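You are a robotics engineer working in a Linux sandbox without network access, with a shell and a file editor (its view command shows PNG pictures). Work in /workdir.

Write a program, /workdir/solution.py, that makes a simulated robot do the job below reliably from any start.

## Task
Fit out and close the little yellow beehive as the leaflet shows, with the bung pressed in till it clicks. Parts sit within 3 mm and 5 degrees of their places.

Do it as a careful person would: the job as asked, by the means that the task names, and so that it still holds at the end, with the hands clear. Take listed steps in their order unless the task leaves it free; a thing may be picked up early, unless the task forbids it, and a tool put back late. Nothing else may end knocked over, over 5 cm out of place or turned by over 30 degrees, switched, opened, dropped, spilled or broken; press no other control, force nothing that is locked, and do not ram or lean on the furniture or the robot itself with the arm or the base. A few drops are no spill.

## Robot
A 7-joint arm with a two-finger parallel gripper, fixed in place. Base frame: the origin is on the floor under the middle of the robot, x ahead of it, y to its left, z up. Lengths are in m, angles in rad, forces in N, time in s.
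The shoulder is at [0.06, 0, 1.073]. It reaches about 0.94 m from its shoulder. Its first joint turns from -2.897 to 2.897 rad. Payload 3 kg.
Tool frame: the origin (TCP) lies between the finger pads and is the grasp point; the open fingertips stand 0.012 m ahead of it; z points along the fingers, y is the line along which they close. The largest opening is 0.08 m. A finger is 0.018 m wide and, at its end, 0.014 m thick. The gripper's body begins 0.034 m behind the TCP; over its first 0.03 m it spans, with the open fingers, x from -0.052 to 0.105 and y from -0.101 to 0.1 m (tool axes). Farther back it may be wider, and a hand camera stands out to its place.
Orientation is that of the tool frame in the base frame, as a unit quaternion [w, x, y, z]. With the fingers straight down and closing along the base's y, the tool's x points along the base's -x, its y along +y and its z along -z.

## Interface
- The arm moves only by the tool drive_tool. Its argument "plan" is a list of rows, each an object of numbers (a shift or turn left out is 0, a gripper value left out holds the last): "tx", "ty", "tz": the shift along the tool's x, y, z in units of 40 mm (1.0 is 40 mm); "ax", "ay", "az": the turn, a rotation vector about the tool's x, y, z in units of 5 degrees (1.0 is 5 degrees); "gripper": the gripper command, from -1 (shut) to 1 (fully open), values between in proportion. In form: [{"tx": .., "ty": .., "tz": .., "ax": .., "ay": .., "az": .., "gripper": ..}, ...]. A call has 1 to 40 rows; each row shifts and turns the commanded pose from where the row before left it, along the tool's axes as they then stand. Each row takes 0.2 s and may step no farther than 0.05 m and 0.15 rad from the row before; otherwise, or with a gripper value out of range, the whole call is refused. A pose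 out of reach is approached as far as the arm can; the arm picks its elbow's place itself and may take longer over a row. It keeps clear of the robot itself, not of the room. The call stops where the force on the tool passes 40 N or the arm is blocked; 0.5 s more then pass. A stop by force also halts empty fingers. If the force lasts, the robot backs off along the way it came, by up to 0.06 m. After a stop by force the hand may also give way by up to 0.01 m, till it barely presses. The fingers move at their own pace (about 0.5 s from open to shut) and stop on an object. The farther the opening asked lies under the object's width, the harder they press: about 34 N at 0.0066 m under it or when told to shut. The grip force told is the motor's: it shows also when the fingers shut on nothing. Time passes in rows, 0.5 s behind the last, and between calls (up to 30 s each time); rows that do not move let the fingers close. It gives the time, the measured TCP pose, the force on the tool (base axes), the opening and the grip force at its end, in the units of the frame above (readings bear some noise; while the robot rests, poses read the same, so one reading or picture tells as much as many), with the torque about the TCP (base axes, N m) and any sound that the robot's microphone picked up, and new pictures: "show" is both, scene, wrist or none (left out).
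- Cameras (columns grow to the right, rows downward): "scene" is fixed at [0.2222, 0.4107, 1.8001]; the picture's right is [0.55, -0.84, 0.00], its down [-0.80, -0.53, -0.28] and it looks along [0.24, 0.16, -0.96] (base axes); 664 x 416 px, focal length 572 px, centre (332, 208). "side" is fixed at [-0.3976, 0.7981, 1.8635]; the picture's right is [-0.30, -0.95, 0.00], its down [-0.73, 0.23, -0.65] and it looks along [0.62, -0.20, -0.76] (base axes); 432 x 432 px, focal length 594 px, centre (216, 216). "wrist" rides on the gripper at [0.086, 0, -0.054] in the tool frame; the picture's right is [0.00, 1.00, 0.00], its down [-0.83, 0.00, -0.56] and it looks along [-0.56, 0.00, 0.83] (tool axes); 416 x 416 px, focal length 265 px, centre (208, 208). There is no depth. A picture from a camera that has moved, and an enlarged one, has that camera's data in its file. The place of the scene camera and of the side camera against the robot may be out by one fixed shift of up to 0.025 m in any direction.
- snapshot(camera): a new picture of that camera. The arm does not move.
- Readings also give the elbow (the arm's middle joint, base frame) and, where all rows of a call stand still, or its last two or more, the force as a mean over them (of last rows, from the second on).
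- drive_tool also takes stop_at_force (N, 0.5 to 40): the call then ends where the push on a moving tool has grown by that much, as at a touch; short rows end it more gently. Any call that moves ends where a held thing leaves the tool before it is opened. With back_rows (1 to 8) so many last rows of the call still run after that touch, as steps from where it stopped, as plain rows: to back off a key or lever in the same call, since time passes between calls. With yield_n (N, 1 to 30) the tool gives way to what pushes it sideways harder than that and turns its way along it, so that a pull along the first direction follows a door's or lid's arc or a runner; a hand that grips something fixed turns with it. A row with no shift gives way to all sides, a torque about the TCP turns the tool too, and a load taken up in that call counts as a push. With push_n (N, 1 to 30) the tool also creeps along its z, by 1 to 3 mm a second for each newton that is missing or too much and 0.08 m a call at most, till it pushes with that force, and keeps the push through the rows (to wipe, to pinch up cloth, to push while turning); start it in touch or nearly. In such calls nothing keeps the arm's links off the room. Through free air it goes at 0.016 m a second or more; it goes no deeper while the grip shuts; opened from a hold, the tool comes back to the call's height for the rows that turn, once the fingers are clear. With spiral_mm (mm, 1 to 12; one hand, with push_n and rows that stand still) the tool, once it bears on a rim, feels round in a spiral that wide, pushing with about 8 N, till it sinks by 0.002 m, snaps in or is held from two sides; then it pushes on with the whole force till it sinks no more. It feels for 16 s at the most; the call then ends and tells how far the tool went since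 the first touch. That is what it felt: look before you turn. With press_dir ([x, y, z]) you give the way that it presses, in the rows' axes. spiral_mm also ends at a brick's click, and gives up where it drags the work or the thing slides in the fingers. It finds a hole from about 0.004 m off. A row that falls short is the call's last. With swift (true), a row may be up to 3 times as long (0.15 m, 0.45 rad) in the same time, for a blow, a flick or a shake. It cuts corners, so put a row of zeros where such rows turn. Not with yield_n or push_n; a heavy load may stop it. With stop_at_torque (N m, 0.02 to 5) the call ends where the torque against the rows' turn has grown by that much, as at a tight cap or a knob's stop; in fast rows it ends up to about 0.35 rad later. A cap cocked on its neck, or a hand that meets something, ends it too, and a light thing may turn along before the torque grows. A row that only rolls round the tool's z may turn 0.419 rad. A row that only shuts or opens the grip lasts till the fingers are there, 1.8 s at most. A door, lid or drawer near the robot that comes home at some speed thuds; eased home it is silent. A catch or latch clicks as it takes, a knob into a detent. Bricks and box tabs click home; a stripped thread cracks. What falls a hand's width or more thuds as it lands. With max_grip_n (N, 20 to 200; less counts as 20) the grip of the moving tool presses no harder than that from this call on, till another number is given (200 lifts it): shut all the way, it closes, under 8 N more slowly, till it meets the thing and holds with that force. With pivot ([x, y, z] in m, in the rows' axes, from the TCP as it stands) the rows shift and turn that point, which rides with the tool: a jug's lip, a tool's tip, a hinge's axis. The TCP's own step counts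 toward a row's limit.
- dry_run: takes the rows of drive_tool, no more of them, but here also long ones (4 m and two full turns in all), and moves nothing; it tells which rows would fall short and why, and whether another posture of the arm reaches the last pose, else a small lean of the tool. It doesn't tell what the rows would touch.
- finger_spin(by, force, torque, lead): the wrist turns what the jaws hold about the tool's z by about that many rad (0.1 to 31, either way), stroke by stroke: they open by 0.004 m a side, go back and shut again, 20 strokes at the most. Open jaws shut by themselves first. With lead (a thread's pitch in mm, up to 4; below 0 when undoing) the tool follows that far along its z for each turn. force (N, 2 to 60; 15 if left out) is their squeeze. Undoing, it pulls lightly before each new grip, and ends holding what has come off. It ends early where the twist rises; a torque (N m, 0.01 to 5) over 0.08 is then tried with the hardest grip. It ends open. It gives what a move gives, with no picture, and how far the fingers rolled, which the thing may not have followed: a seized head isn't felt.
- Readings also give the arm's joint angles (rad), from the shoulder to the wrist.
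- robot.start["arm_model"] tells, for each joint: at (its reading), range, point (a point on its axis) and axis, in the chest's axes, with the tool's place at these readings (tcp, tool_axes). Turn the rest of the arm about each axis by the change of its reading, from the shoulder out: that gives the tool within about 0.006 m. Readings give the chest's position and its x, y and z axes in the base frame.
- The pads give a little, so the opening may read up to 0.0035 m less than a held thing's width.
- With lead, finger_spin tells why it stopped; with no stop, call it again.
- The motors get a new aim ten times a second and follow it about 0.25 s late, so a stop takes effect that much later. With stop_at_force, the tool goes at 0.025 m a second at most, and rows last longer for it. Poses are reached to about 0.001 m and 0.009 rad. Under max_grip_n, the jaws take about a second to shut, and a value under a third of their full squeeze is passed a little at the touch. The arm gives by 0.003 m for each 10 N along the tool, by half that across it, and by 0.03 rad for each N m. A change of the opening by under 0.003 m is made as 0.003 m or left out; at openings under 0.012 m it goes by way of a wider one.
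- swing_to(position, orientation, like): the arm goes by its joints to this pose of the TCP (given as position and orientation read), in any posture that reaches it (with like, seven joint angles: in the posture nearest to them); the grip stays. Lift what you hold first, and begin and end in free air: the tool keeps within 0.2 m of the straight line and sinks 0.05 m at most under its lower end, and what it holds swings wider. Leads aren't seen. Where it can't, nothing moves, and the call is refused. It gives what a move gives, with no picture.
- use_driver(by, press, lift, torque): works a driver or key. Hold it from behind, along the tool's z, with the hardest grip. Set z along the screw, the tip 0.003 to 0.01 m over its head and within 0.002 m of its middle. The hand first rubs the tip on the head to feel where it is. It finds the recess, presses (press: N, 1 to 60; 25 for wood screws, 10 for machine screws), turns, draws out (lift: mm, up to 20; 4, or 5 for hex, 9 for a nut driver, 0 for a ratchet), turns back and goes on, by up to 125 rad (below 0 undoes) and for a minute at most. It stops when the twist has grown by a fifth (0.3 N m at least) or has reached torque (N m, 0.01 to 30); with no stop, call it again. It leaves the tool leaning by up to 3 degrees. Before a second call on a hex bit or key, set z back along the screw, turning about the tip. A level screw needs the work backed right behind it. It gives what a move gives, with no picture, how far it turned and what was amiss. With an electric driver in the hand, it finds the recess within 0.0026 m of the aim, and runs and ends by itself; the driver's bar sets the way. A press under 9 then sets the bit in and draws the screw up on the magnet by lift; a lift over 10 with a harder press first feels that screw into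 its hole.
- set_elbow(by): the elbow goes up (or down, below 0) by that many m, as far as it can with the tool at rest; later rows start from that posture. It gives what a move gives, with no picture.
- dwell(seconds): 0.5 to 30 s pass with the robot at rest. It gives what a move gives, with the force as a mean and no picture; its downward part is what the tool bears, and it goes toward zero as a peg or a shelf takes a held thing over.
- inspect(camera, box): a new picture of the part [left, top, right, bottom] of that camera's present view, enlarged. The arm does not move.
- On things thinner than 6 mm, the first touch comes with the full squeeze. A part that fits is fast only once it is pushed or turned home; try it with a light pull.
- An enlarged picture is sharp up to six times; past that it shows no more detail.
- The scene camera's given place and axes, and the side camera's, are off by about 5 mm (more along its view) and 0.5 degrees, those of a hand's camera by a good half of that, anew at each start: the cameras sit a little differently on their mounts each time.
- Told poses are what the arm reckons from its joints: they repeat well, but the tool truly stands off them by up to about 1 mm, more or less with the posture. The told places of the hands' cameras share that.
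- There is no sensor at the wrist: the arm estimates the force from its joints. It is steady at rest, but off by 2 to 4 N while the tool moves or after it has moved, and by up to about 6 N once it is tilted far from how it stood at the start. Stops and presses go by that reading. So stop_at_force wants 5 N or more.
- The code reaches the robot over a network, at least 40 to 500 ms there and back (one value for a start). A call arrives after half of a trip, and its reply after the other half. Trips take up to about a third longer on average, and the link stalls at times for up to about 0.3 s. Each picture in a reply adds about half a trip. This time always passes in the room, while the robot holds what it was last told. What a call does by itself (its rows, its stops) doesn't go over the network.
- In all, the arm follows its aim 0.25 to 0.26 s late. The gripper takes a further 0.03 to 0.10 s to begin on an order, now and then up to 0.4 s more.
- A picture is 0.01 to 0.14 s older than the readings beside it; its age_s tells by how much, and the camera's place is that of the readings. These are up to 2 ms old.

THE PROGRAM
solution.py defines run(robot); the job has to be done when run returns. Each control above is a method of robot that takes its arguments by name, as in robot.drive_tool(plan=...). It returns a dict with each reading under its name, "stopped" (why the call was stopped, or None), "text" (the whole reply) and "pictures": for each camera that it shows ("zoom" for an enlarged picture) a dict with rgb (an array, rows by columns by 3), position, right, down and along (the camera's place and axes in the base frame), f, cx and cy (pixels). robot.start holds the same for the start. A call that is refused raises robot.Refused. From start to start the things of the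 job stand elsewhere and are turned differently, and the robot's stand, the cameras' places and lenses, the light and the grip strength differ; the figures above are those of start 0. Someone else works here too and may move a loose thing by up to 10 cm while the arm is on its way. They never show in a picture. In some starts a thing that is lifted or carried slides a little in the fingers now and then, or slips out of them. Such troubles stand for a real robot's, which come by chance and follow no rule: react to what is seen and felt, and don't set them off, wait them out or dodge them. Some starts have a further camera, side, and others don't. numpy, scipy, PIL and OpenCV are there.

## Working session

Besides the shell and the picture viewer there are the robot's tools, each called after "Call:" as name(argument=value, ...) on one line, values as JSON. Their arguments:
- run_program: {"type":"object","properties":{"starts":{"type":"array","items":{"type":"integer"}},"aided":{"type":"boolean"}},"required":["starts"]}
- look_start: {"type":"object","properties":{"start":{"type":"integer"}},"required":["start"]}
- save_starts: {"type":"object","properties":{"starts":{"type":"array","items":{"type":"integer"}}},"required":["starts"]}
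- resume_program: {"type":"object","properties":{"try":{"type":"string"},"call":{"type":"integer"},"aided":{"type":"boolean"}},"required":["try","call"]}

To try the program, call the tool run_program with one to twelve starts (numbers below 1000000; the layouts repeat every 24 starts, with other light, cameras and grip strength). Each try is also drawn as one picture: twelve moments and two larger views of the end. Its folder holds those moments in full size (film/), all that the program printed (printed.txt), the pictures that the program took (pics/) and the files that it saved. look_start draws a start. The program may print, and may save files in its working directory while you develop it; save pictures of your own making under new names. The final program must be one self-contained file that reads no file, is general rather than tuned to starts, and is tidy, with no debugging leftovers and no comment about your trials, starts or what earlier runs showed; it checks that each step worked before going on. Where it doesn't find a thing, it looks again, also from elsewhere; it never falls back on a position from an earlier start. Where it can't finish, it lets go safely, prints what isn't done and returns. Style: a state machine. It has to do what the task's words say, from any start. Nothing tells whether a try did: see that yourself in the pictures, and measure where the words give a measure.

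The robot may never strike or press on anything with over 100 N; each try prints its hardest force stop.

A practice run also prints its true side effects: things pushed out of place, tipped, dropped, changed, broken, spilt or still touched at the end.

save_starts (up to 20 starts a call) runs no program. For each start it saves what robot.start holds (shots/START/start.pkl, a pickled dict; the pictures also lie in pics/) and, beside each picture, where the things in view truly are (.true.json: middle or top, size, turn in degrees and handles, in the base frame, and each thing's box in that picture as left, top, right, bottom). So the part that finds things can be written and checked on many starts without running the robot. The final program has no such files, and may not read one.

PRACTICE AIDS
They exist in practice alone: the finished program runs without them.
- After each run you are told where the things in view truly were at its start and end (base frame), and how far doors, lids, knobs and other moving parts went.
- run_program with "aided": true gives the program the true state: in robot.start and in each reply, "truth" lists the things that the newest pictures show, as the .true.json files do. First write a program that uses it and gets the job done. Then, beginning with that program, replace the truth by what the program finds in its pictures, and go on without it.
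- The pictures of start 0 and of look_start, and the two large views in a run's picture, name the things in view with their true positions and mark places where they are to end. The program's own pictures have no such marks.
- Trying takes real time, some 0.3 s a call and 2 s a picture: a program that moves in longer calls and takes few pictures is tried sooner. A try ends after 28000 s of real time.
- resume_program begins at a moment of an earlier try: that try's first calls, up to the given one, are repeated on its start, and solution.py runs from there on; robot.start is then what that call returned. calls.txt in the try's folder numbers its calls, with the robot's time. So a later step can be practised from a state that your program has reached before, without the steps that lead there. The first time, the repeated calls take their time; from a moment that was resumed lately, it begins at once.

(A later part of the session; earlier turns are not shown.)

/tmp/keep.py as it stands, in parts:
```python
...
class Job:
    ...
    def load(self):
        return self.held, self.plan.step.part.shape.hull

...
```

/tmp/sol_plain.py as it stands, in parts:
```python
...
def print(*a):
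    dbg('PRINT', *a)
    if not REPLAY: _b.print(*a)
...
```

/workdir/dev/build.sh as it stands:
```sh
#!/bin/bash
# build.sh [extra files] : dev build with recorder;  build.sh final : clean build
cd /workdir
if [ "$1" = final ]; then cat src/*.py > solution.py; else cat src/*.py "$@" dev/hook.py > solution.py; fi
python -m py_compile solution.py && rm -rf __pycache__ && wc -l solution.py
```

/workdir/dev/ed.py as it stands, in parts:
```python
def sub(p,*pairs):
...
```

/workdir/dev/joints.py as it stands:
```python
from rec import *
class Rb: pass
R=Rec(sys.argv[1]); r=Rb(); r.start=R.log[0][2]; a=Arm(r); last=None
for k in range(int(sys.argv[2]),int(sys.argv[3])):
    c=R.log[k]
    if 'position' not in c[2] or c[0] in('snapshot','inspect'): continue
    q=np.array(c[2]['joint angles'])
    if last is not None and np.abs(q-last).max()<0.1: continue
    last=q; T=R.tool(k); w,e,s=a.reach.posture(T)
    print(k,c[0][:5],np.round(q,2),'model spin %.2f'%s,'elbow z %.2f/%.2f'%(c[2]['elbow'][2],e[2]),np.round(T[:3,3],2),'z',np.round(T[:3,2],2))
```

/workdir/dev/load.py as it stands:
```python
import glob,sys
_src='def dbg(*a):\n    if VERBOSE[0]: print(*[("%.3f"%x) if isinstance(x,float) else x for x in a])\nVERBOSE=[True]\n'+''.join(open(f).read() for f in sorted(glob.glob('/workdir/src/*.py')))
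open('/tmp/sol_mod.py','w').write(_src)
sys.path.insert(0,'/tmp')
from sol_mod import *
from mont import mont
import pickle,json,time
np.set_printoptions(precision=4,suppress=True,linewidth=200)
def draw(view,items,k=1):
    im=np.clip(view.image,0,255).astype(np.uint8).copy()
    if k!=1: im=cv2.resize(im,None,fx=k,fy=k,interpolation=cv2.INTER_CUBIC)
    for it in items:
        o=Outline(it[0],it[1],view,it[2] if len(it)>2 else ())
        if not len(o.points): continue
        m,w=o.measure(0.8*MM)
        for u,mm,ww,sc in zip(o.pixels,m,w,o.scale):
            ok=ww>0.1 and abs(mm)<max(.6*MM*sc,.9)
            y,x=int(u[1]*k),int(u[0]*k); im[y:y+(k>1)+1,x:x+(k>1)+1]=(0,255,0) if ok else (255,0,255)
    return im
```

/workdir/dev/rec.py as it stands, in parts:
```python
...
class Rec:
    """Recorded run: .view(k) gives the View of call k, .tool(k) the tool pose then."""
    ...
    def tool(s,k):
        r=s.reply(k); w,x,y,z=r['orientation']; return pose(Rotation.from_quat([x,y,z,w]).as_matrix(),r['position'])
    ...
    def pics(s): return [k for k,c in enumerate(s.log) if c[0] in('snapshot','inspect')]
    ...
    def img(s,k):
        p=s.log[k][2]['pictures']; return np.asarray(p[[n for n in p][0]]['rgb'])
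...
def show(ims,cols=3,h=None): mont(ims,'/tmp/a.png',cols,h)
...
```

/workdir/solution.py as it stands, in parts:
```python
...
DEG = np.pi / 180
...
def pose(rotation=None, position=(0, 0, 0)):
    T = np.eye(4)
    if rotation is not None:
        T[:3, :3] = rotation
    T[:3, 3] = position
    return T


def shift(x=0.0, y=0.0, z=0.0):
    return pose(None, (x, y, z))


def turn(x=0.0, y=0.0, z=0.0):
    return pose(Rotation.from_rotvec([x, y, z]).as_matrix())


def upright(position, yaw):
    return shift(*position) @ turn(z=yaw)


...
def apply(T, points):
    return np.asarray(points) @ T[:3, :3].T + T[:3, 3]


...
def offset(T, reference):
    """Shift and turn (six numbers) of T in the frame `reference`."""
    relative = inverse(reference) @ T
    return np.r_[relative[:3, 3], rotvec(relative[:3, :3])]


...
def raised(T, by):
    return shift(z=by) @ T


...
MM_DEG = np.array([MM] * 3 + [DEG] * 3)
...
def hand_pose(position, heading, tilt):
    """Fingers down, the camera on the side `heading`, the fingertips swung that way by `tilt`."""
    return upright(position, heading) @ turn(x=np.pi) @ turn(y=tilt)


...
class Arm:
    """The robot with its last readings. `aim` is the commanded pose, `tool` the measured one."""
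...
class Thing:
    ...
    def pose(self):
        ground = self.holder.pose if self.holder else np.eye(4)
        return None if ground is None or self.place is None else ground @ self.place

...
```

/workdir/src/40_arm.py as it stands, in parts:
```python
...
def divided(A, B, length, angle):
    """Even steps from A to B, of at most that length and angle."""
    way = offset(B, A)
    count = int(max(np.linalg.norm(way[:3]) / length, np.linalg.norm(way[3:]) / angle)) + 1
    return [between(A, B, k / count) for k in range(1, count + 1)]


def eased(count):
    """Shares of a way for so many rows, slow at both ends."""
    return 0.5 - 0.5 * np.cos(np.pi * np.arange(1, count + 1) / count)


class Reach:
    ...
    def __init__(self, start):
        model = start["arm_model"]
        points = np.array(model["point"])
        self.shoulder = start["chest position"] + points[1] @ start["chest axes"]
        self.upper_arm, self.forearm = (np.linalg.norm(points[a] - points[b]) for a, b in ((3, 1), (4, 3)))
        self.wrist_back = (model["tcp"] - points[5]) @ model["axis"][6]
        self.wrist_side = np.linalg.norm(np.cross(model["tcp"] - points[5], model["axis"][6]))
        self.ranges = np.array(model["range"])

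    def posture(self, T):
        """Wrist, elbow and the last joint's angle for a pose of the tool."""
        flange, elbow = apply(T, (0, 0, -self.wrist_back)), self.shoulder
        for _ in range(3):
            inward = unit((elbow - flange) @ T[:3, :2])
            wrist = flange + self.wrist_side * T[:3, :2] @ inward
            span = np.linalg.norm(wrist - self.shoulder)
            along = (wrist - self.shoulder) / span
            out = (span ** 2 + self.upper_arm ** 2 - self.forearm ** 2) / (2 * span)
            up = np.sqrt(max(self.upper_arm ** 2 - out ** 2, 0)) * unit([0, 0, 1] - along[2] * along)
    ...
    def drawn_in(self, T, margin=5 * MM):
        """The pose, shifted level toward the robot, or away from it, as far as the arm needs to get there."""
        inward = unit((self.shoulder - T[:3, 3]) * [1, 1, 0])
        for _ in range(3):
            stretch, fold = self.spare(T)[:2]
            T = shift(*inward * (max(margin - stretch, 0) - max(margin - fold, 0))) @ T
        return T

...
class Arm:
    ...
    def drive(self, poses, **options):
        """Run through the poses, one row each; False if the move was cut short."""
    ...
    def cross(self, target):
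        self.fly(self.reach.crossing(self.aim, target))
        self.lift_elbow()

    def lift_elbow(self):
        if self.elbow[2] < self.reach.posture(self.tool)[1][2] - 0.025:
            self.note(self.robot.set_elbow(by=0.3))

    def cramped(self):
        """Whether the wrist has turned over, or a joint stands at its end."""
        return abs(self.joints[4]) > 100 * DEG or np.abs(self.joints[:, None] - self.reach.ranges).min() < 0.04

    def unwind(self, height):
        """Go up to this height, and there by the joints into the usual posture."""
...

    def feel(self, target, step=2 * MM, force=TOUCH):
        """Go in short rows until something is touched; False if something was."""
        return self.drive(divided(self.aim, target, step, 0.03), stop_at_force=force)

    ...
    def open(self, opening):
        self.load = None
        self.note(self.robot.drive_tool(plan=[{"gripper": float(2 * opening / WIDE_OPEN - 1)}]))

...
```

```bash
cd /workdir; cat src/30_vision.py; cat dev/ed.py dev/rec.py dev/ev.py dev/lg dev/rng; ls; ls runs 2>/dev/null | tail
```

```text
# ----------------------------------------------------------------------------
# Seeing: colour finds a thing roughly, its edges give the exact pose
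# ----------------------------------------------------------------------------

# For each colour, the mix of red, green and blue in which it stands out from the table.
COLOURS = {"yellow": (0, 1, -1), "pale": (0, 0.6, 0), "tan": (0, 1, 0), "white": (0, 0, 0.5),
           "blue": (-1, 0, 0.8), "red": (1, -1.4, 0)}

# How freely a fit may shift and turn a thing (standard deviations).
MM_DEG = np.array([MM] * 3 + [DEG] * 3)
ON_TABLE = MM_DEG * [5, 5, 0.5, 0.1, 0.1, 5]
ANYWHERE = MM_DEG * [30, 30, 30, 1, 1, 5]
BENEATH = MM_DEG * [5, 5, 1.5, 0.15, 0.15, 3]
IN_FINGERS = MM_DEG * [0.4, 0.3, 0.8, 0.7, 0.4, 0.3]

GAMMA = 2.2     # a blurred edge keeps its place only in linear light


def sample(image, pixels):
    pixels = (pixels - 0.5).astype(np.float32)
    return cv2.remap(image, pixels[..., 0], pixels[..., 1], cv2.INTER_LINEAR, borderMode=cv2.BORDER_REPLICATE)


class View:
    """One picture with its camera. `cover` lists (pose, boxes) of what is known to block the view."""

    def __init__(self, picture, mount=np.eye(4), cover=()):
        axes = np.array([picture["right"], picture["down"], picture["along"]], float).T
        self.told = pose(Rotation.from_matrix(axes).as_matrix(), picture["position"])
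        self.camera = self.told @ mount
        self.f = picture["f"]
        self.centre = np.array([picture["cx"], picture["cy"]])
        self.light = cv2.GaussianBlur(np.asarray(picture["rgb"], np.float32) ** GAMMA, (0, 0), 0.8)
        self.image = self.light ** (1 / GAMMA)
        self.size = np.array(self.image.shape[1::-1])
        self.cover = list(cover)
        gx, gy = (cv2.Sobel(self.image, cv2.CV_32F, *order) / 8 for order in ((1, 0), (0, 1)))
        xx, yy, xy = (gx * gx).sum(2), (gy * gy).sum(2), (gx * gy).sum(2)
        slope = np.sqrt(xx + yy)
        self.grain = 1.0 + 1.5 * np.percentile(slope, 40)
        crest = slope > 0.75 * cv2.dilate(slope, np.ones((3, 3)))
        strength = crest * slope ** 2 / (slope ** 2 + (2 * self.grain) ** 2)
        self.edges = np.dstack([xx - yy, 2 * xy]) * (strength / (slope ** 2 + 1e-6))[..., None]

    @property
    def eye(self):
        return self.camera[:3, 3]

    def project(self, points):
        local = apply(inverse(self.camera), points)
        return self.centre + self.f * local[..., :2] / np.maximum(local[..., 2:], 1e-3)

    def shows(self, points, others=()):
        """Which points lie in the picture with nothing known before them."""
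        pixels = self.project(points)
        seen = ((pixels > 4) & (pixels < self.size - 4)).all(1)
        for T, boxes in [*self.cover, *others]:
            if seen.any():
                back = inverse(T)
                seen[seen] = ~hidden(apply(back, points[seen]), apply(back, self.eye), boxes)
        return seen


class Outline:
    """The edges of a shape at a pose as one view should show them."""

    def __init__(self, shape, T, view, others=()):
        points = apply(T, shape.points)
        pixels = view.project(points)
        directions = shape.tangents @ T[:3, :3].T
        along = (view.project(points + MM * directions) - pixels) / MM
        scale = view.f / np.linalg.norm(points - view.eye, axis=1)
        length = np.linalg.norm(along, axis=1)
        keep = view.shows(points, [(T, shape.boxes), *others]) & (length > 0.1 * scale)
        self.solid = T, shape.boxes
        on_top = (shape.faces @ T[2, :3]).max(1) > 0.55
        self.view, self.on_top, self.directions = view, on_top[keep], directions[keep]
        self.points, self.pixels, self.scale = points[keep], pixels[keep], scale[keep]
        self.tangents = along[keep] / length[keep, None]
        self.normals = self.tangents[:, ::-1] * [-1, 1]
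        self.share_seen = keep[on_top].mean()

    def telling(self):
        """How much the top edges would move in the picture if the shape stood higher (0 to 1)."""
        moved = ((self.view.project(self.points + [0, 0, MM]) - self.pixels) * self.normals).sum(1) / (MM * self.scale)
        return self.share_seen * np.abs(moved[self.on_top]).mean() if self.on_top.any() else 0.0

    def measure(self, reach):
        """How far (pixels) the picture's edge lies from each point, within `reach` (m), and its weight."""
        width = np.clip(reach * self.scale, 2.0, 30.0)[:, None]
        steps = np.arange(-np.ceil(width.max()) - 1.5, np.ceil(width.max()) + 1.6, 0.5)
        line = self.pixels[:, None] + steps[None, :, None] * self.normals[:, None]
        profile = sum(sample(self.view.light, line + k * self.tangents[:, None]) for k in (-2, 0, 2)) / 3
        slope, contrast = (np.linalg.norm(p[:, 4:] - p[:, :-4], axis=2) / 2 for p in (profile, profile ** (1 / GAMMA)))
        before, here, after = slope[:, :-2], slope[:, 1:-1], slope[:, 2:]
        contrast, steps = contrast[:, 1:-1], steps[3:-3]
        peaks = (here > before) & (here >= after) & (np.abs(steps) <= width) & (contrast > self.view.grain)
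        merit = peaks * np.sqrt(contrast) * np.exp(-(steps / width) ** 2)
        best = np.arange(len(merit)), merit.argmax(1)
        curve = np.minimum(before[best] - 2 * here[best] + after[best], -1e-6)
        miss = steps[best[1]] + np.clip(0.25 * (before[best] - after[best]) / curve, -0.25, 0.25)
        return miss, peaks[best] * np.minimum(contrast[best] / (4 * self.view.grain), 1)

    def equations(self, reach, axes):
        """Weighted linear equations for a small motion of the points in the frame `axes`."""
        miss, weight = self.measure(reach)
        doubt = np.maximum(0.25 * reach * self.scale, 0.5)
        weight = np.sqrt(weight / (1 + (miss / doubt) ** 2) ** 2) / doubt * 0.25
        local = apply(inverse(self.view.camera), self.points)
        inward = -(self.normals * local[:, :2]).sum(1) / local[:, 2]
        pull = np.c_[self.normals, inward] * (self.view.f / local[:, 2:]) @ self.view.camera[:3, :3].T
        pull = pull @ axes[:3, :3]
        return np.c_[pull, np.cross(apply(inverse(axes), self.points), pull)] * weight[:, None], miss * weight

    def hits(self, within):
        """How clearly (0 to 1) the picture shows an edge this close to each point."""
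        miss, weight = self.measure(1.3 * within)
        return (np.abs(miss) < np.maximum(within * self.scale, 0.9)) * np.minimum(2 * weight, 1)

    def outermost(self):
        """Which points stand against the background."""
        back, rays = inverse(self.solid[0]), self.points - self.view.eye
        aside = np.cross(self.directions, rays)
        aside *= 0.7 * MM / np.linalg.norm(aside, axis=1, keepdims=True)
        left, right = (hidden(apply(back, self.view.eye + 3 * (rays + s * aside)), apply(back, self.view.eye), self.solid[1])
                       for s in (-1, 1))
        return ~(left & right)


def middle_axes(shape, T):
    return upright(apply(T, shape.middle), yaw_of(T))


def fit(shape, T, views, spread, reach=2 * MM, axes=None, others=()):
    """Pull the shape's edges onto the pictures'; `spread` says how freely it moves in `axes`."""
    axes = middle_axes(shape, T) if axes is None else axes
    start, change = T, np.zeros(6)
    for width in np.maximum(reach * np.array([1, 1, 0.7, 0.5, 0.35, 0.25, 0.25]), 0.5 * MM):
        normal, pull = np.diag(1 / spread ** 2), -change / spread ** 2
        for view in views:
            outline = Outline(shape, T, view, others)
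            if len(outline.points):
                rows, miss = outline.equations(width, axes)
                normal, pull = normal + rows.T @ rows, pull + rows.T @ miss
        change = change + np.linalg.solve(normal, pull)
        T = nudged(start, axes, change)
    return T


def support(shape, T, views, others=(), within=0.6 * MM):
    """The share of the shape's top edges that the views show where they should be."""
    outlines = [Outline(shape, T, view, others) for view in views]
    shown = sum(o.share_seen * o.hits(within)[o.on_top].mean() for o in outlines if o.on_top.sum() >= 12)
    return float(shown / max(sum(o.share_seen for o in outlines), 0.15))


def support_aloft(shape, T, views, others=(), within=0.4 * MM):
    """The same for a part in the air, of which all edges count, and most those against the background."""
    outlines = [o for o in (Outline(shape, T, view, others) for view in views) if len(o.points)]
    trust = [np.where(o.outermost(), 1, 0.4) for o in outlines]
    return float(sum(t @ o.hits(within) for t, o in zip(trust, outlines)) / max(sum(t.sum() for t in trust), 20))


def scan(shape, T, view, spans, axes=None, others=(), keep=3):
    """The best few poses on a grid round T; `spans` gives (half range, step) for each of six motions, or None."""
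    axes = middle_axes(shape, T) if axes is None else axes
    outline = Outline(shape, T, view, others)
    if len(outline.points) < 12:
        return []
    pick = np.unique(np.linspace(0, len(outline.points) - 1, 160).astype(int))
    ranges = [np.arange(-round(s[0] / s[1]), round(s[0] / s[1]) + 1) * s[1] if s else np.zeros(1) for s in spans]
    coarse = max(s[1] for s in spans[:3] if s) * np.median(outline.scale)
    edges = cv2.GaussianBlur(view.edges, (0, 0), max(0.45 * coarse, 0.7))
    shifts = np.array(list(itertools.product(*ranges[:3])))
    turns = np.array(list(itertools.product(*ranges[3:])))
    ends = [apply(inverse(axes), outline.points[pick] + k * outline.directions[pick]) for k in (0, MM)]
    scores = []
    for angles in turns:
        points, ahead = (apply(axes @ turn(*angles), end) for end in ends)
        along = view.project(ahead) - view.project(points)
        double = 2 * np.arctan2(along[:, 1], along[:, 0])
        pixels = view.project(points[None] + (shifts @ axes[:3, :3].T)[:, None])
        found = sample(edges, pixels) * ((pixels > 0) & (pixels < view.size)).all(2, keepdims=True)
        agree = -(found[..., 0] * np.cos(double) + found[..., 1] * np.sin(double))
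        scores.append(np.maximum(agree, 0) @ np.where(outline.on_top[pick], 1.0, 0.5))
    scores = np.array(scores).reshape([len(r) for r in ranges[3:] + ranges[:3]])
    peaks = np.argwhere(scores == ndimage.maximum_filter(scores, 3, mode="nearest"))
    peaks = peaks[np.argsort(-scores[tuple(peaks.T)])[:keep]]
    return [nudged(T, axes, np.array([r[i] for r, i in zip(ranges, np.roll(peak, 3))])) for peak in peaks]


def track(shape, T, views, spans, spread=ON_TABLE, axes=None, others=()):
    """The best pose near T, and its support: by a scan, then by a finer one round the best of that."""
    view = max(views, key=lambda v: Outline(shape, T, v, others).share_seen * np.sqrt(v.f))
    best = T, 0.0
    for keep in (3, 2):
        reach = max(s[1] for s in spans[:3] if s)
        for guess in scan(shape, best[0], view, spans, axes, others, keep):
            P = fit(shape, guess, views, spread, reach, axes, others)
            best = max(best, (P, support(shape, P, views, others)), key=lambda r: r[1])
        if not 0.3 < best[1] < 0.9:
            break
        spans = [s and (1.5 * s[1], s[1] / 2) for s in spans]
    return best


def track_held(shape, T, views, tool, others):
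    """The pose of a part in the fingers near T, and its support. It has most likely stayed, or slid straight down."""
    axes, best, merit = plumb(tool), (T, 0.0), -1.0
    for ranges in (None, (0, 0, 10, 0, 0, 0), (9, 0, 9, 0, 12, 0)):
        for guess in [P for view in views for P in scan(shape, T, view, spans_for(shape, ranges, MM), axes, others)
                      ] if ranges else [T]:
            P = fit(shape, guess, views, IN_FINGERS, 1.2 * MM, axes, others)
            backing = support_aloft(shape, P, views, others)
            doubt = 0.05 * np.linalg.norm(offset(P @ inverse(T) @ axes, axes) / MM_DEG / [1.5, 1.5, 5, 3, 1.5, 3])
            if backing - doubt > merit:
                best, merit = (P, backing), backing - doubt
        if merit > 0.85:
            break
    return best


def spans_for(shape, ranges, step=2 * MM):
    """Search spans from six half ranges in mm and degrees; turns are stepped to suit the shape's size."""
    steps = [step] * 3 + [1.3 * step / shape.radius] * 3
    spans = [(half, size) if half else None for half, size in zip(MM_DEG * ranges, steps)]
    return spans if shape.symmetry <= 2 else spans[:5] + [None]


def face_masks(outline, yaw, cell, half):
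    """Weights for the means over a face and over a band round it."""
    grid = np.arange(-half, half + 1) * cell / MM
    x = grid[:, None] * np.cos(yaw) + grid[None] * np.sin(yaw)
    y = grid[None] * np.cos(yaw) - grid[:, None] * np.sin(yaw)
    if np.isscalar(outline):
        depth = np.hypot(x, y) - outline
    else:
        depth = np.min([np.max([x0 - x, x - x1, y0 - y, y - y1], axis=0) for x0, x1, y0, y1 in outline], axis=0)
    inside = np.clip(0.5 - depth * MM / cell, 0, 1)
    band = (depth > 2) & (depth < 11)
    return np.float32(inside / inside.sum()), np.float32(band / band.sum())


def spot(shape, view, floor, middle, radius, others=(), keep=4):
    """Likely upright poses of the shape on the level `floor` within `radius` of `middle`, with scores."""
    colour, height, outline = shape.face
    cell = (3.5 if shape.radius > 0.08 else 2.5) * MM
    half = int(np.ceil((shape.radius + 12 * MM) / cell))
    count = fft.next_fast_len(2 * (int(radius / cell) + half), real=True)
    line = (np.arange(count) - count // 2) * cell
    x, y = np.meshgrid(middle[0] + line, middle[1] + line, indexing="ij")
    points = np.dstack([x, y, np.full_like(x, floor + height * MM)])
    coarse = points[1::3, 1::3]
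    seen = view.shows(coarse.reshape(-1, 3), others).reshape(coarse.shape[:2])
    seen = cv2.resize(np.float32(seen), (count, count), interpolation=cv2.INTER_NEAREST) > 0
    if not seen.any():
        return []
    tone = sample(np.maximum(view.image @ np.float32(COLOURS[colour]), 0), view.project(points))
    tone = (tone - np.median(tone[seen])) * seen
    plain, squared = fft.rfft2(tone), fft.rfft2(tone ** 2)
    yaws = [0.0] if np.isscalar(outline) else np.arange(0, np.pi, min(10 * DEG, 8 * MM / shape.radius))
    best, best_yaw = np.full(x.shape, -np.inf), np.zeros(x.shape)
    for yaw in yaws:
        inside, band = (fft.rfft2(mask, x.shape).conj() for mask in face_masks(outline, yaw, cell, half))
        a, b, power = (fft.irfft2(s, x.shape) for s in (plain * inside, plain * band, squared * (inside + band) / 2))
        score = (a - b) / 2 / np.sqrt(np.maximum(power - (a + b) ** 2 / 4, 0) + 8 ** 2)
        best_yaw[score > best] = yaw
        best = np.maximum(best, score)
    best, best_yaw = (np.roll(image, (half, half), (0, 1)) for image in (best, best_yaw))
    best[np.hypot(x - middle[0], y - middle[1]) > radius] = 0
    peaks = np.argwhere((best == ndimage.maximum_filter(best, 11)) & (best > 0.25))
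    peaks = peaks[np.argsort(-best[tuple(peaks.T)])[:keep]]
    return [(upright((x[i, j], y[i, j], floor), best_yaw[i, j]), float(best[i, j])) for i, j in peaks]


def spot_leaflet(views, hive):
    """The pose behind the hive where a leaning sheet's outline best parts white from its ground, or None."""
    half_width, _, height = LEAFLET.high
    rim = np.array([(x * half_width, 0, 0, 0, 0, -1) for x in np.linspace(-1, 1, 15)]
                   + [(s * half_width, 0, z * height, s, 0, 0) for s in (-1, 1) for z in np.linspace(0.05, 0.95, 12)])
    places = apply(hive, list(itertools.product(np.arange(-0.2, 0.2, 0.005), np.arange(0.07, 0.35, 0.005), [0])))
    best, best_pose = 12.0, None
    for yaw in np.arange(-16, 17, 2) * DEG:
        R, score = turn(z=yaw_of(hive) + yaw) @ LEAFLET_LEAN, 0
        for view in views:
            tone = view.image @ np.float32([-0.6, 0, 1])
            inner, outer = (view.project(places[:, None] + apply(R, rim[:, :3] + s * 6 * MM * rim[:, 3:]))
                            for s in (-1, 1))
            shown = ((inner > 0) & (inner < view.size) & (outer > 0) & (outer < view.size)).all(2)
            score = score + (shown * np.clip((sample(tone, inner) - sample(tone, outer)) / 25, -1, 1)).sum(1)
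        if score.max() > best:
            best, best_pose = score.max(), shift(*places[score.argmax()]) @ R
    return best_pose


def spot_hive(view, floors, middle, radius):
    """The hive's pose and its support, on a table of unknown height."""
    guesses = [guess for floor in floors for guess in spot(HIVE, view, floor, middle, radius, keep=1)]
    if not guesses:
        return None, 0.0
    T = max(guesses, key=lambda guess: guess[1])[0]
    spans = spans_for(HIVE, (15, 15, 15, 0, 0, 5), 3 * MM)
    return max((track(HIVE, T @ turn(z=flip), [view], spans, ANYWHERE) for flip in (0, np.pi)), key=lambda r: r[1])


def calibrate(sightings):
    """The hive's pose and the hand camera's true seat from (view, hive pose) pairs taken from several sides."""
    rim = shift(z=HIVE.high[2])
    first = upright(apply(sightings[0][1], rim[:3, 3]), yaw_of(sightings[0][1]))
    spread = np.r_[MM_DEG * [20, 20, 20, 0.05, 0.05, 5], MM_DEG * [2.5, 2.5, 2.5, 0.3, 0.3, 0.3]]
    noise = MM_DEG * [0.3, 0.3, 0.4, 0.1, 0.1, 0.05]

    def unpack(x):
        return nudged(first, first, (x * spread)[:6]), nudged(np.eye(4), np.eye(4), (x * spread)[6:])

    def misses(x):
        top, mount = unpack(x)
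        return np.concatenate([x] + [offset(view.told @ mount @ inverse(view.camera) @ T @ rim, top) / noise
                                     for view, T in sightings])

    top, mount = unpack(least_squares(misses, np.zeros(12), loss="soft_l1", f_scale=2).x)
    return top @ inverse(rim), mount


def sub(p,*pairs):
    p='/workdir/src/'+p if '/' not in p else p
    s=open(p).read()
    for a,b in pairs:
        if isinstance(a,tuple):
            i=s.index(a[0]); j=s.index(a[1],i) if a[1] else len(s); s=s[:i]+b+s[j:]
        else:
            assert s.count(a)==1,(p,a,s.count(a)); s=s.replace(a,b)
    open(p,'w').write(s)
from load import *
import re
class Rec:
    """Recorded run: .view(k) gives the View of call k, .tool(k) the tool pose then."""
    def __init__(s,d):
        if not d.startswith('/'): d=(glob.glob('/workdir/runs/%s'%d)+glob.glob('/workdir/runs/%s_*'%d))[0]
        s.d=d; s.log=sum((pickle.load(open(f,'rb')) for f in sorted(glob.glob(d+'/rec*.pkl'))),[]); s.txt=open(d+'/log.txt').read()
        m=re.findall(r'mount \[([^\]]*)\]',s.txt)
        s.mount=nudged(np.eye(4),np.eye(4),np.array(m[-1].split(),float)*MM_DEG) if m else np.eye(4)
    def reply(s,k):
        while 'position' not in s.log[k][2]: k-=1
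        return s.log[k][2]
    def tool(s,k):
        r=s.reply(k); w,x,y,z=r['orientation']; return pose(Rotation.from_quat([x,y,z,w]).as_matrix(),r['position'])
    def view(s,k):
        p=s.log[k][2]['pictures']; name=[n for n in p][0]
        if name=='scene': return View(p[name])
        return View(p[name],s.mount,[(s.tool(k),fingers(s.reply(k)['width'])+[[-1.5*MM],[1.5*MM]]*np.array([1,0,1]))])
    def pics(s): return [k for k,c in enumerate(s.log) if c[0] in('snapshot','inspect')]
    def truth(s,k,name):
        while k>=0:
            t=[x for x in (s.log[k][2].get('truth') or []) if x['name']==name]
            if t: return t
            k-=1
    def img(s,k):
        p=s.log[k][2]['pictures']; return np.asarray(p[[n for n in p][0]]['rgb'])
    def T(s,k,name,near=None):
        t=s.truth(k,name); 
        if near is not None: t=sorted(t,key=lambda x:np.linalg.norm(np.array(x['centre'])-near))
        return t[0]
def show(ims,cols=3,h=None): mont(ims,'/tmp/a.png',cols,h)
class _R: pass
def bench_at(d,call=10**6):
    """Bench as the log's last STATE line before that call tells it."""
    d=(glob.glob('/workdir/runs/%s'%d)+glob.glob('/workdir/runs/%s_*'%d))[0]; txt=open(d+'/log.txt').read()
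    m=[x for x in re.finditer(r'\[(\d+)\] STATE (.*)',txt) if int(x[1])<=call][-1]
    r=_R(); r.start=pickle.load(open('/workdir/shots/0/start.pkl','rb'))
    if glob.glob(d+'/rec*.pkl'): r.start=pickle.load(open(sorted(glob.glob(d+'/rec*.pkl'))[0],'rb'))[0][2]
    b=Bench(Arm(r)); names={t.name:t for t in [b.table,*b.things]}; st=eval(m[2])
    mm=re.findall(r'mount \[([^\]]*)\]',txt); b.arm.mount=nudged(np.eye(4),np.eye(4),np.array(mm[-1].split(),float)*MM_DEG)
    P={n:None if T is None else pose(Rotation.from_matrix(np.array(T)[:,:3]).as_matrix(),np.array(T)[:,3]) for n,h,T in st}
    for n,h,T in st:
        b.lodge(names[n],names.get(h),None if T is None else (inverse(P[h]) if h else np.eye(4))@P[n])
    first=eval(re.search(r'STATE (.*)',txt)[1]); c=np.vstack([names[n].shape.corners(inverse(b.table.pose)@np.vstack([T,[0,0,0,1]])) for n,h,T in first if h=='table' and n!='leaflet' and T])
    b.extent=ConvexHull(c[:,:2]).equations
    return b
# ev.py RUNPREFIX... : one-line score of aided runs from the last truth, plus notable log lines
import sys,pickle,glob,re,numpy as np
SEAT={'queen excluder':[(46,0,54)],'bee feeder':[(73,0,54)],'comb frame':[(x,0,57) for x in(22,-12,-46,-80)],'entrance block':[(-30,-73,21)],'crown board':[(0,0,110)],'feed hole bung':[(0,0,109)],'hive roof':[(0,0,118.5)]}
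def score(tr):
    h=[t for t in tr if 'mating' in t['name']][0]; a=np.radians(h['yaw']); R=np.array([[np.cos(a),-np.sin(a),0],[np.sin(a),np.cos(a),0],[0,0,1]])
    o=np.array([*h['centre'][:2],h['foot_top_z'][0]])+R@[0,.018,0]; out=[]; ok=True
    for n,seats in SEAT.items():
        ts=[t for t in tr if t['name']==n]
        for s in seats:
            if not ts: out.append('?'); ok=False; continue
            t=min(ts,key=lambda t:np.linalg.norm((t['centre']-o)@R*1000-s)); d=np.linalg.norm((t['centre']-o)@R*1000-s)
            ang=max(abs((t['yaw']-h['yaw']+90)%180-90)*('bung' not in n),t['tilt'])
            out.append('%.1f'%d+('/%d'%ang if ang>1 else '')); ok&=bool(d<3 and ang<5)
    return ('OK  ' if ok else 'BAD ')+' '.join(out)
for p in sys.argv[1:]:
  for d in sorted(glob.glob('/workdir/runs/%s*'%p),key=lambda d:(d.split('_')[0],int(d.split('start')[-1].split('_')[0]))):
    try: log=sum((pickle.load(open(f,'rb')) for f in sorted(glob.glob(d+'/rec*.pkl'))),[]); txt=open(d+'/log.txt').read()
    except Exception as e: print(d,e); continue
    tr={}
    for c in log:
        new={}
        for t in c[2].get('truth') or []: new.setdefault(t['name'],[]).append(t)
        for k,v in new.items():
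            if len(v)>=len(tr.get(k,[])): tr[k]=v
    tr=sum(tr.values(),[])
    notes=[]
    for m in re.finditer(r'\[(\d+)\] +(SLIPPED|BLOCKED|EXC|PRINT|REVIEW \w+ \w*|HELD1|INSERT FAILED|BASE NOT|== SEARCH|SOUND heard (?!snap)\w+|[A-Z]{4,}!\S*)',txt): notes.append('%s@%s'%(m[2].strip().replace('== ','').replace('SOUND heard ',''),m[1]))
    print(d.split('/')[-1],len(log),score(tr) if tr else '',' '.join(notes)[:330])
#!/bin/bash
# lg RUN [from-pattern] : condensed log
grep -v "STATE\|  at \|travel \|== LOC\|== CAR\|== REL\|== CHE\|== GRA\|== INS" $(ls -d /workdir/runs/$1 /workdir/runs/$1_* 2>/dev/null | head -1)/log.txt | sed 's/stopped in row [0-9]*: the force on the tool changed by as much as was asked[^[]*/touch /; s/  */ /g; s/-0\. /0 /g; s/ 0\. / 0 /g' | cut -c1-${W:-120} | sed -n "/${2:-.}/,\$p"
#!/bin/bash
W=${4:-105} /workdir/dev/lg $1 | awk -F'[][]' -v a=$2 -v b=$3 '$2>=a && $2<=b' | grep -v "STOP touch\|lookout\|at grasp"; echo
dev
pics
runs
shots
solution.py
src
src_bak1
src_bak2
start0
022_start27
023_start25
024_start5
024_start54
025_start29
025_start78
026_start24
026_start26
026_start33
026_start35
```

```bash
cd /workdir/dev; ./lg 026_start35 'INDUCED' | grep -v "cand\|STOP touch" | tail -60 | cut -c1-170
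```

```text
[115] UNREACHED! row 28 (row 28: joint 5, 6 at its end (1 is at the shoulder); short by 0.005 m and 0.035 rad)
[115] BLOCKED
[115] == BACK_OFF feeder
[117] UNREACHED! row 1 (row 1: joint 5, 6 at its end (1 is at the shoulder); short by 0.008 m and 0.017 rad)
[117] BLOCKED
[117] == BACK_OFF feeder
[118] UNREACHED! row 5 (row 5: joint 5, 6 at its end (1 is at the shoulder); short by 0.009 m and 0.017 rad)
[119] UNREACHED! row 3 (row 3: joint 5, 6 at its end (1 is at the shoulder); short by 0.016 m and 0.017 rad)
[119] BLOCKED
[119] == BACK_OFF feeder
[120] UNREACHED! row 4 (row 4: joint 5, 6 at its end (1 is at the shoulder); short by 0.008 m and 0.017 rad)
[121] UNREACHED! row 2 (row 2: joint 5, 6 at its end (1 is at the shoulder); short by 0.009 m and 0.017 rad)
[121] BLOCKED
[121] == BACK_OFF feeder
[122] UNREACHED! row 4 (row 4: joint 5, 6 at its end (1 is at the shoulder); short by 0.008 m and 0.017 rad)
[123] UNREACHED! row 2 (row 2: joint 5, 6 at its end (1 is at the shoulder); short by 0.016 m and 0.017 rad)
[123] BLOCKED
[123] == BACK_OFF feeder
[124] UNREACHED! row 3 (row 3: joint 5, 6 at its end (1 is at the shoulder); short by 0.009 m and 0.017 rad)
[125] UNREACHED! row 2 (row 2: joint 5, 6 at its end (1 is at the shoulder); short by 0.016 m and 0.017 rad)
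[125] BLOCKED
[125] == BACK_OFF feeder
[126] UNREACHED! row 3 (row 3: joint 5, 6 at its end (1 is at the shoulder); short by 0.008 m and 0.017 rad)
[127] UNREACHED! row 2 (row 2: joint 5, 6 at its end (1 is at the shoulder); short by 0.015 m and 0.017 rad)
[127] BLOCKED
[127] == BACK_OFF feeder
[128] UNREACHED! row 3 (row 3: joint 5, 6 at its end (1 is at the shoulder); short by 0.008 m and 0.017 rad)
[129] UNREACHED! row 2 (row 2: joint 5, 6 at its end (1 is at the shoulder); short by 0.016 m and 0.017 rad)
[129] BLOCKED
[129] == BACK_OFF feeder
[130] UNREACHED! row 3 (row 3: joint 5, 6 at its end (1 is at the shoulder); short by 0.008 m and 0.017 rad)
[131] UNREACHED! row 2 (row 2: joint 5, 6 at its end (1 is at the shoulder); short by 0.016 m and 0.017 rad)
[131] BLOCKED
[131] == BACK_OFF feeder
[132] UNREACHED! row 3 (row 3: joint 5, 6 at its end (1 is at the shoulder); short by 0.008 m and 0.017 rad)
[133] UNREACHED! row 2 (row 2: joint 5, 6 at its end (1 is at the shoulder); short by 0.015 m and 0.017 rad)
[133] BLOCKED
[133] == BACK_OFF feeder
[134] UNREACHED! row 3 (row 3: joint 5, 6 at its end (1 is at the shoulder); short by 0.009 m and 0.017 rad)
[135] UNREACHED! row 1 (row 1: joint 5, 6 at its end (1 is at the shoulder); short by 0.007 m and 0.0 rad)
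[135] BLOCKED
[135] == BACK_OFF feeder
[136] UNREACHED! row 3 (row 3: joint 5, 6 at its end (1 is at the shoulder); short by 0.009 m and 0.017 rad)
[137] UNREACHED! row 2 (row 2: joint 5, 6 at its end (1 is at the shoulder); short by 0.014 m and 0.017 rad)
[137] BLOCKED
[137] == BACK_OFF feeder
[138] UNREACHED! row 2 (row 2: joint 5, 6 at its end (1 is at the shoulder); short by 0.009 m and 0.017 rad)
[139] UNREACHED! row 2 (row 2: joint 5, 6 at its end (1 is at the shoulder); short by 0.013 m and 0.017 rad)
[139] BLOCKED
[139] == BACK_OFF feeder
[140] UNREACHED! row 2 (row 2: joint 5, 6 at its end (1 is at the shoulder); short by 0.009 m and 0.017 rad)
[141] UNREACHED! row 2 (row 2: joint 5, 6 at its end (1 is at the shoulder); short by 0.01 m and 0.017 rad)
[141] BLOCKED
[141] == BACK_OFF feeder
[142] UNREACHED! row 2 (row 2: joint 5, 6 at its end (1 is at the shoulder); short by 0.009 m and 0.017 rad)
[143] BLOCKED
[143] == GIVE_UP feeder
[147] PRINT Not done: feeder, comb frame 1, comb frame 2, comb frame 3, comb frame 4, entrance block, crown board, bung,
[147] == FINISH feeder
[149] cpu 60.121
```

```bash
cd /workdir/dev; for s in 24 26 33; do echo == $s; W=170 ./lg 026_start$s 'INDUCED' | grep  "INDUCED\|SLIPPED\|FOUND\|PRINT\|plan" | head -14; done; ls ../runs/026_start24 | head -30
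```

```text
== 24
[45] INDUCED!
[46] SLIPPED [137. -74. 111.]
[46] == SLIPPED queen excluder
[61] FOUND! 0.747 1.168 [ 177.9 2.1 54.3 -161.6 0.6 79.3] middle [0.5578 0.4981 0.7675] lean 127.663
[61] PRINT Not done: queen excluder, feeder, comb frame 1, comb frame 2, comb frame 3, comb frame 4, entrance block, crown board, bung, roof
== 26
[89] INDUCED!
[90] SLIPPED [140. -37. 116.]
[90] == SLIPPED feeder
[104] FOUND! 0.760 0.978 [ 4.2 -178. 20.5 -126.5 -1.6 -127.2] middle [0.3999 0.4036 0.7613] lean 89.754
[104] plan 3.017 [ 3.7 0 80.6] tilt -24 entry [ 0 0. 0 0. 0 0.] drop 0.000 STAGING [-125. -125. -1. 0 0 0.] lean 0.000
[133] plan 0.387 [-0.8 0 82.1] tilt 8 entry [0. 0 0. 0 0. 0.] drop 0.000
[182] plan 2.175 [0 0.8 85.1] tilt -8 entry [ 0 0. 0 0. 0 0.] drop 0.014
[201] INDUCED!
[202] SLIPPED [212. 63. 119.]
[202] == SLIPPED comb frame 1
[217] FOUND! 0.778 0.255 [ 127.4 41.6 84. 26.5 -178. -0.2] middle [0.6105 0.5017 0.782 ] lean 179.825
[217] PRINT Not done: comb frame 1, comb frame 2, comb frame 3, comb frame 4, entrance block, crown board, bung, roof
== 33
[41] INDUCED!
[42] SLIPPED [150. -56. 115.]
[42] == SLIPPED queen excluder
[57] FOUND! 0.566 1.680 [ 147. -159.3 1.6 12.8 -89.1 12.6] middle [0.5141 0.155 0.742 ] lean 89.814
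[64] FOUND! 0.329 0.402 [268.3 -64.5 27.9 2.6 -90.3 2.3] middle [0.6727 0.1442 0.7679] lean 90.338
[70] FOUND! 0.272 -0.054 [ 282.7 -120.8 7.3 -74. -0.1 160.4] middle [0.6529 0.0893 0.7761] lean 49.498
[83] FOUND! 0.492 1.679 [ 147.1 -158.9 2.2 118.1 17. -118.2] middle [0.5143 0.1549 0.7425] lean 89.914
[89] FOUND! 0.332 -0.325 [ 179.7 -72.2 1.9 0.3 -0.3 -176.5] middle [0.6375 0.1723 0.7861] lean 0.301
[96] FOUND! 0.298 -0.002 [-326.4 -187.1 37. 26.4 -45.7 169.6] middle [0.1917 0.4254 0.8135] lean 34.543
[110] FOUND! 0.574 1.685 [ 147.2 -159.2 0.7 12.5 -88.1 13.5] middle [0.5142 0.1547 0.742 ] lean 88.664
[116] FOUND! 0.268 0.199 [ 176. -70.5 26. -39.4 1.2 -172.2] middle [0.6496 0.1624 0.8058] lean 25.774
[123] FOUND! 0.309 -0.012 [-311.9 -170.3 66.6 -17.2 70.9 -15.3] middle [0.2528 0.4238 0.8199] lean 72.689
[123] PRINT Not done: queen excluder, feeder, comb frame 1, comb frame 2, comb frame 3, comb frame 4, entrance block, crown board, bung, roof
calls.txt
film
film.png
log.txt
pics
printed.txt
rec00.pkl
solution.py
```

```bash
cd /workdir/runs; for d in 0*; do [ -f $d/log.txt ] && { grep -q INDUCED $d/log.txt || { n=$(grep -c "== CARRY" $d/log.txt); s=$(grep -A1 "\] SLIPPED" $d/log.txt | tr '\n' ' ' | sed 's/  */ /g' | cut -c1-200); echo "$d carries=$n $s"; }; }; done | awk '$2!="carries=0"' | cut -c1-220 | tail -50
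```

```text
011_start0 carries=1 
012_start0 carries=2 
013_start0 carries=5 
015_start0 carries=10 
016_start1 carries=10 
016_start10 carries=1 
016_start11 carries=9 
016_start2 carries=9 
016_start3 carries=1 
016_start4 carries=1 
016_start6 carries=2 [113] SLIPPED [113] == SEARCH comb frame 1 
016_start8 carries=11 
016_start9 carries=10 
018_start10 carries=5 
018_start2 carries=5 
018_start3 carries=5 
018_start4 carries=2 [85] SLIPPED [85] == CHOOSE feeder 
018_start6 carries=5 
018_start7 carries=3 [126] SLIPPED [126] == CHOOSE comb frame 1 
019_start1 carries=2 
019_start27 carries=10 
019_start28 carries=6 
019_start3 carries=7 [367] SLIPPED [-270. 122. 20.] [367] == RECOVER crown board 
019_start30 carries=6 
019_start31 carries=10 
020_start1 carries=10 
020_start28 carries=12 [484] SLIPPED [372. -13. 43.] [484] == SLIPPED bung -- [602] SLIPPED [-263. -95. 111.] [602] == SLIPPED roof 
020_start32 carries=11 
020_start34 carries=3 [132] SLIPPED [123. 25. 119.] [132] == SLIPPED comb frame 1 
024_start5 carries=8 
024_start54 carries=8 
025_start29 carries=13 
025_start78 carries=1 
```

View /workdir/start0/pics/000_scene.png

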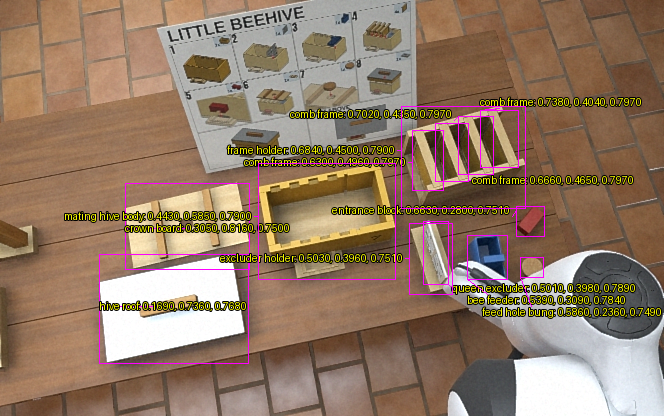

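```bash
cd /workdir/dev; dev=1; ./build.sh >/dev/null; python joints.py 026_start35 112 119; python - <<'E'
from rec import *
r=Rec('026_start33'); print(r.log[0][2]['arm_model']['range'])
a=[k for k in r.pics() if 50<k<58]; r2=Rec('026_start26'); b=[k for k in r2.pics() if 208<k<218]
r3=Rec('026_start24'); c=[k for k in r3.pics() if 52<k<62]
print(a,b,c)
show([r.img(k) for k in a[-2:]]+[r2.img(k) for k in b[-2:]]+[r3.img(k) for k in c[-2:]],3,400)
E
```

```text
112 drive [ 0.59  0.66  0.07  1.93 -2.49  0.16 -0.78] model spin -1.32 elbow z 1.27/1.28 [0.52 0.4  0.78] z [ 0.54  0.33 -0.77]
114 drive [ 0.85  0.44 -0.25  2.   -2.18 -0.04 -1.02] model spin -2.10 elbow z 1.32/1.33 [0.52 0.4  0.89] z [ 0.54  0.33 -0.77]
115 drive [-0.34  1.21  0.73  1.43 -2.86 -0.57 -1.74] model spin 0.93 elbow z 1.13/1.28 [0.6  0.28 0.79] z [ 0.08  0.73 -0.68]
117 drive [-0.35  1.1   0.74  1.5  -2.82 -0.58 -1.72] model spin 1.00 elbow z 1.16/1.31 [0.6  0.28 0.83] z [ 0.09  0.73 -0.68]
[[-2.86234, 2.86234], [-1.72788, 1.72788], [-2.86234, 2.86234], [0.10472, 3.03687], [-2.86234, 2.86234], [-0.57596, 3.12414], [-3.64774, 2.07694]]
[51, 53, 55, 57] [211, 213, 215, 217] [54, 56, 59, 61]
```

View /tmp/a.png

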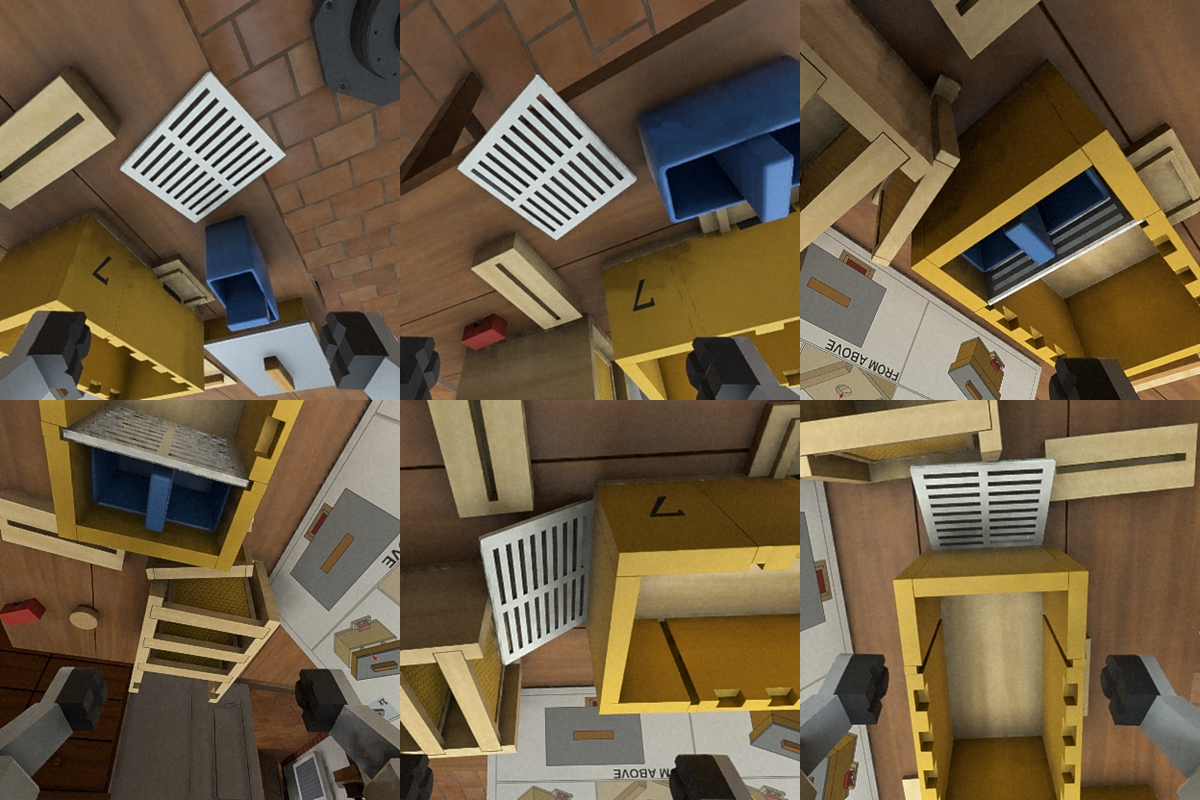

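```bash
cd /workdir; sed -n 112,122p runs/026_start35/calls.txt | cut -c1-260; cat > /tmp/t.py <<'E'
_run=None
def run(robot):
    arm = Arm.__new__(Arm)
    import traceback
    s=robot.start
    print(s['position'], s['joint angles'])
    b=np.arctan2(s['position'][1], s['position'][0]-0.06)
    robot.drive_tool(plan=[{'tz':-1}]*3)
    for r,h,like in ((0.55,1.17,True),(0.55,1.17,False),(0.55,1.05,True),(0.55,1.05,False)):
        T = hand_pose(apply(upright((0.06,0,0), b), (r, 0, h)), b, 10 * DEG)
        kw=dict(position=T[:3, 3].tolist(), orientation=np.roll(Rotation.from_matrix(T[:3, :3]).as_quat(), 1).tolist())
        if like: kw['like']=[float(b), 0, 0, 2, 0, 1, -np.pi]
        try:
            rep=robot.swing_to(**kw); print('ok',r,h,like,rep['joint angles'],rep['width'],rep['stopped'])
        except Exception as e: print('refused',r,h,like,str(e)[:300])
E
cat src/*.py /tmp/t.py > solution.py
```

```text
112 295.6 s drive_tool
113 297.2 s drive_tool
114 300.2 s drive_tool
115 306.6 s drive_tool
116 308.7 s drive_tool
117 309.7 s drive_tool
118 311.7 s drive_tool
119 313.1 s drive_tool
120 314.9 s drive_tool
121 316.1 s drive_tool
122 318.1 s drive_tool
```

Call:
resume_program(try="026_start35", call=116, aided=true)

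```text
start 35: the program ran to its end; ended at 311 s after 5 calls; force stops 0; side effects: mh feeder is still touched; picture: runs/027_start35/film.png
truly, at the start (base frame, m): comb frame middle [0.645, 0.497, 0.797], turned -50.0 degrees; comb frame middle [0.675, 0.461, 0.797], turned -50.0 degrees; comb frame middle [0.704, 0.425, 0.797], turned -50.0 degrees; comb frame middle [0.734, 0.388, 0.797], turned -50.0 degrees; queen excluder middle [0.52, 0.356, 0.789], turned -28.0 degrees; bee feeder middle [0.588, 0.289, 0.784], turned 152.0 degrees; entrance block middle [0.692, 0.265, 0.751], turned 70.0 degrees; crown board middle [0.332, 0.801, 0.75], turned -46.0 degrees; hive roof middle [0.218, 0.693, 0.768], turned -45.0 degrees; feed hole bung middle [0.791, 0.342, 0.749], turned 57.0 degrees
truly, at the end (base frame, m): comb frame middle [0.645, 0.498, 0.797], turned -51.0 degrees; comb frame middle [0.675, 0.461, 0.797], turned -51.0 degrees; comb frame middle [0.705, 0.425, 0.797], turned -51.0 degrees; comb frame middle [0.734, 0.389, 0.797], turned -51.0 degrees; queen excluder middle [0.523, 0.529, 0.794], turned -45.0 degrees; bee feeder middle [0.604, 0.312, 0.856], turned 173.0 degrees; entrance block middle [0.692, 0.265, 0.751], turned 70.0 degrees; crown board middle [0.332, 0.801, 0.75], turned -46.0 degrees; hive roof middle [0.218, 0.693, 0.768], turned -45.0 degrees; feed hole bung middle [0.791, 0.342, 0.749], turned 57.0 degrees; excluder holder middle [0.521, 0.356, 0.751], turned -28.0 degrees; frame holder middle [0.69, 0.443, 0.79], turned -51.0 degrees; mating hive body middle [0.479, 0.549, 0.79], turned -45.0 degrees
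[0.6005, 0.2756, 0.8267] [-0.353, 1.114, 0.74, 1.492, -2.827, -0.578, -1.723]
refused 0.55 1.17 True it found no way there; nothing moved
refused 0.55 1.17 False it found no way there; nothing moved
refused 0.55 1.05 True it found no way there; nothing moved
refused 0.55 1.05 False it found no way there; nothing moved
```

```bash
cd /workdir/dev; cp -r ../src ../src_bak3; python - <<'E'
from ed import sub
sub('40_arm.py',
("""        self.ranges = np.array(model["range"])
""","""        self.ranges = np.array(model["range"])
        self.links = list(zip(points, np.array(model["axis"]), model["at"]))
        self.chest = pose(np.transpose(start["chest axes"]), start["chest position"])
        self.flange = pose(np.transpose(model["tool_axes"]), model["tcp"])

    def tool_at(self, joints):
        T = self.chest
        for (point, axis, zero), angle in zip(self.links, joints):
            T = T @ shift(*point) @ turn(*axis * (angle - zero)) @ shift(*-point)
        return T @ self.flange
"""),
(("    def cramped(self):","    def feel("),'''    def unwind(self):
        """If the wrist has turned over, or a joint stands at its end, go up and bring it back joint by joint."""
        reach = self.reach
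        if abs(self.joints[4]) < 100 * DEG and np.abs(self.joints[:, None] - reach.ranges).min() > 0.04:
            return
        above = raised(self.aim, max(reach.shoulder[2] - self.aim[2, 3], 0))
        self.drive([reach.drawn_in(T) for T in divided(self.aim, above, 0.012, 1)])
        for goal in ({5: 0.6}, {4: 0, 5: 0.8, 6: reach.ranges[6].mean()}):
            joints = np.array([goal.get(k, angle) for k, angle in enumerate(self.joints)])
            poses = [reach.tool_at(self.joints + share * (joints - self.joints)) for share in eased(40)]
            self.drive([shift(*(self.aim - poses[0])[:3, 3] + [0, 0, max(poses[0][2, 3] - T[2, 3], 0)]) @ T for T in poses])
            dbg('unwound', self.joints, self.tool[:3, 3], self.tool[:3, 2])
        self.lift_elbow()

'''))
E
cd ..; cat > /tmp/t.py <<'E'
def dbg(*a): print(*a)
import pickle
def run(robot):
    s=robot.start
    s0=START0
    robot.start={**s0,**s,'pictures':s0['pictures'],'arm_model':s0['arm_model']}
    arm=Arm(robot)
    print(np.round(offset(arm.reach.tool_at(arm.joints),arm.tool)/MM_DEG,1))
    arm.unwind()
    print(arm.joints, arm.width, arm.elbow)
    arm.cross(hand_pose((0.55,0.5,1.05),0.8,0.1)); print(arm.joints)
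E
python - <<'E'
import pickle,numpy as np
s=pickle.load(open('/workdir/runs/026_start35/rec00.pkl','rb'))[0][2]
p={k:(np.asarray(v).tolist() if k!='rgb' else None) for k,v in s['pictures']['wrist'].items()}
d={k:np.asarray(s[k]).tolist() for k in ('chest position','chest axes')}
d['arm_model']={k:np.asarray(v).tolist() for k,v in s['arm_model'].items()}; d['pictures']={'wrist':p}
open('/tmp/t0.py','w').write('\nSTART0=%r\nSTART0["pictures"]["wrist"]["rgb"]=np.zeros((416,416,3))\n'%d)
print(type(s['chest axes']),type(s['arm_model']['tcp']))
E
cat src/*.py /tmp/t0.py /tmp/t.py > solution.py
```

```text
<class 'list'> <class 'list'>
```

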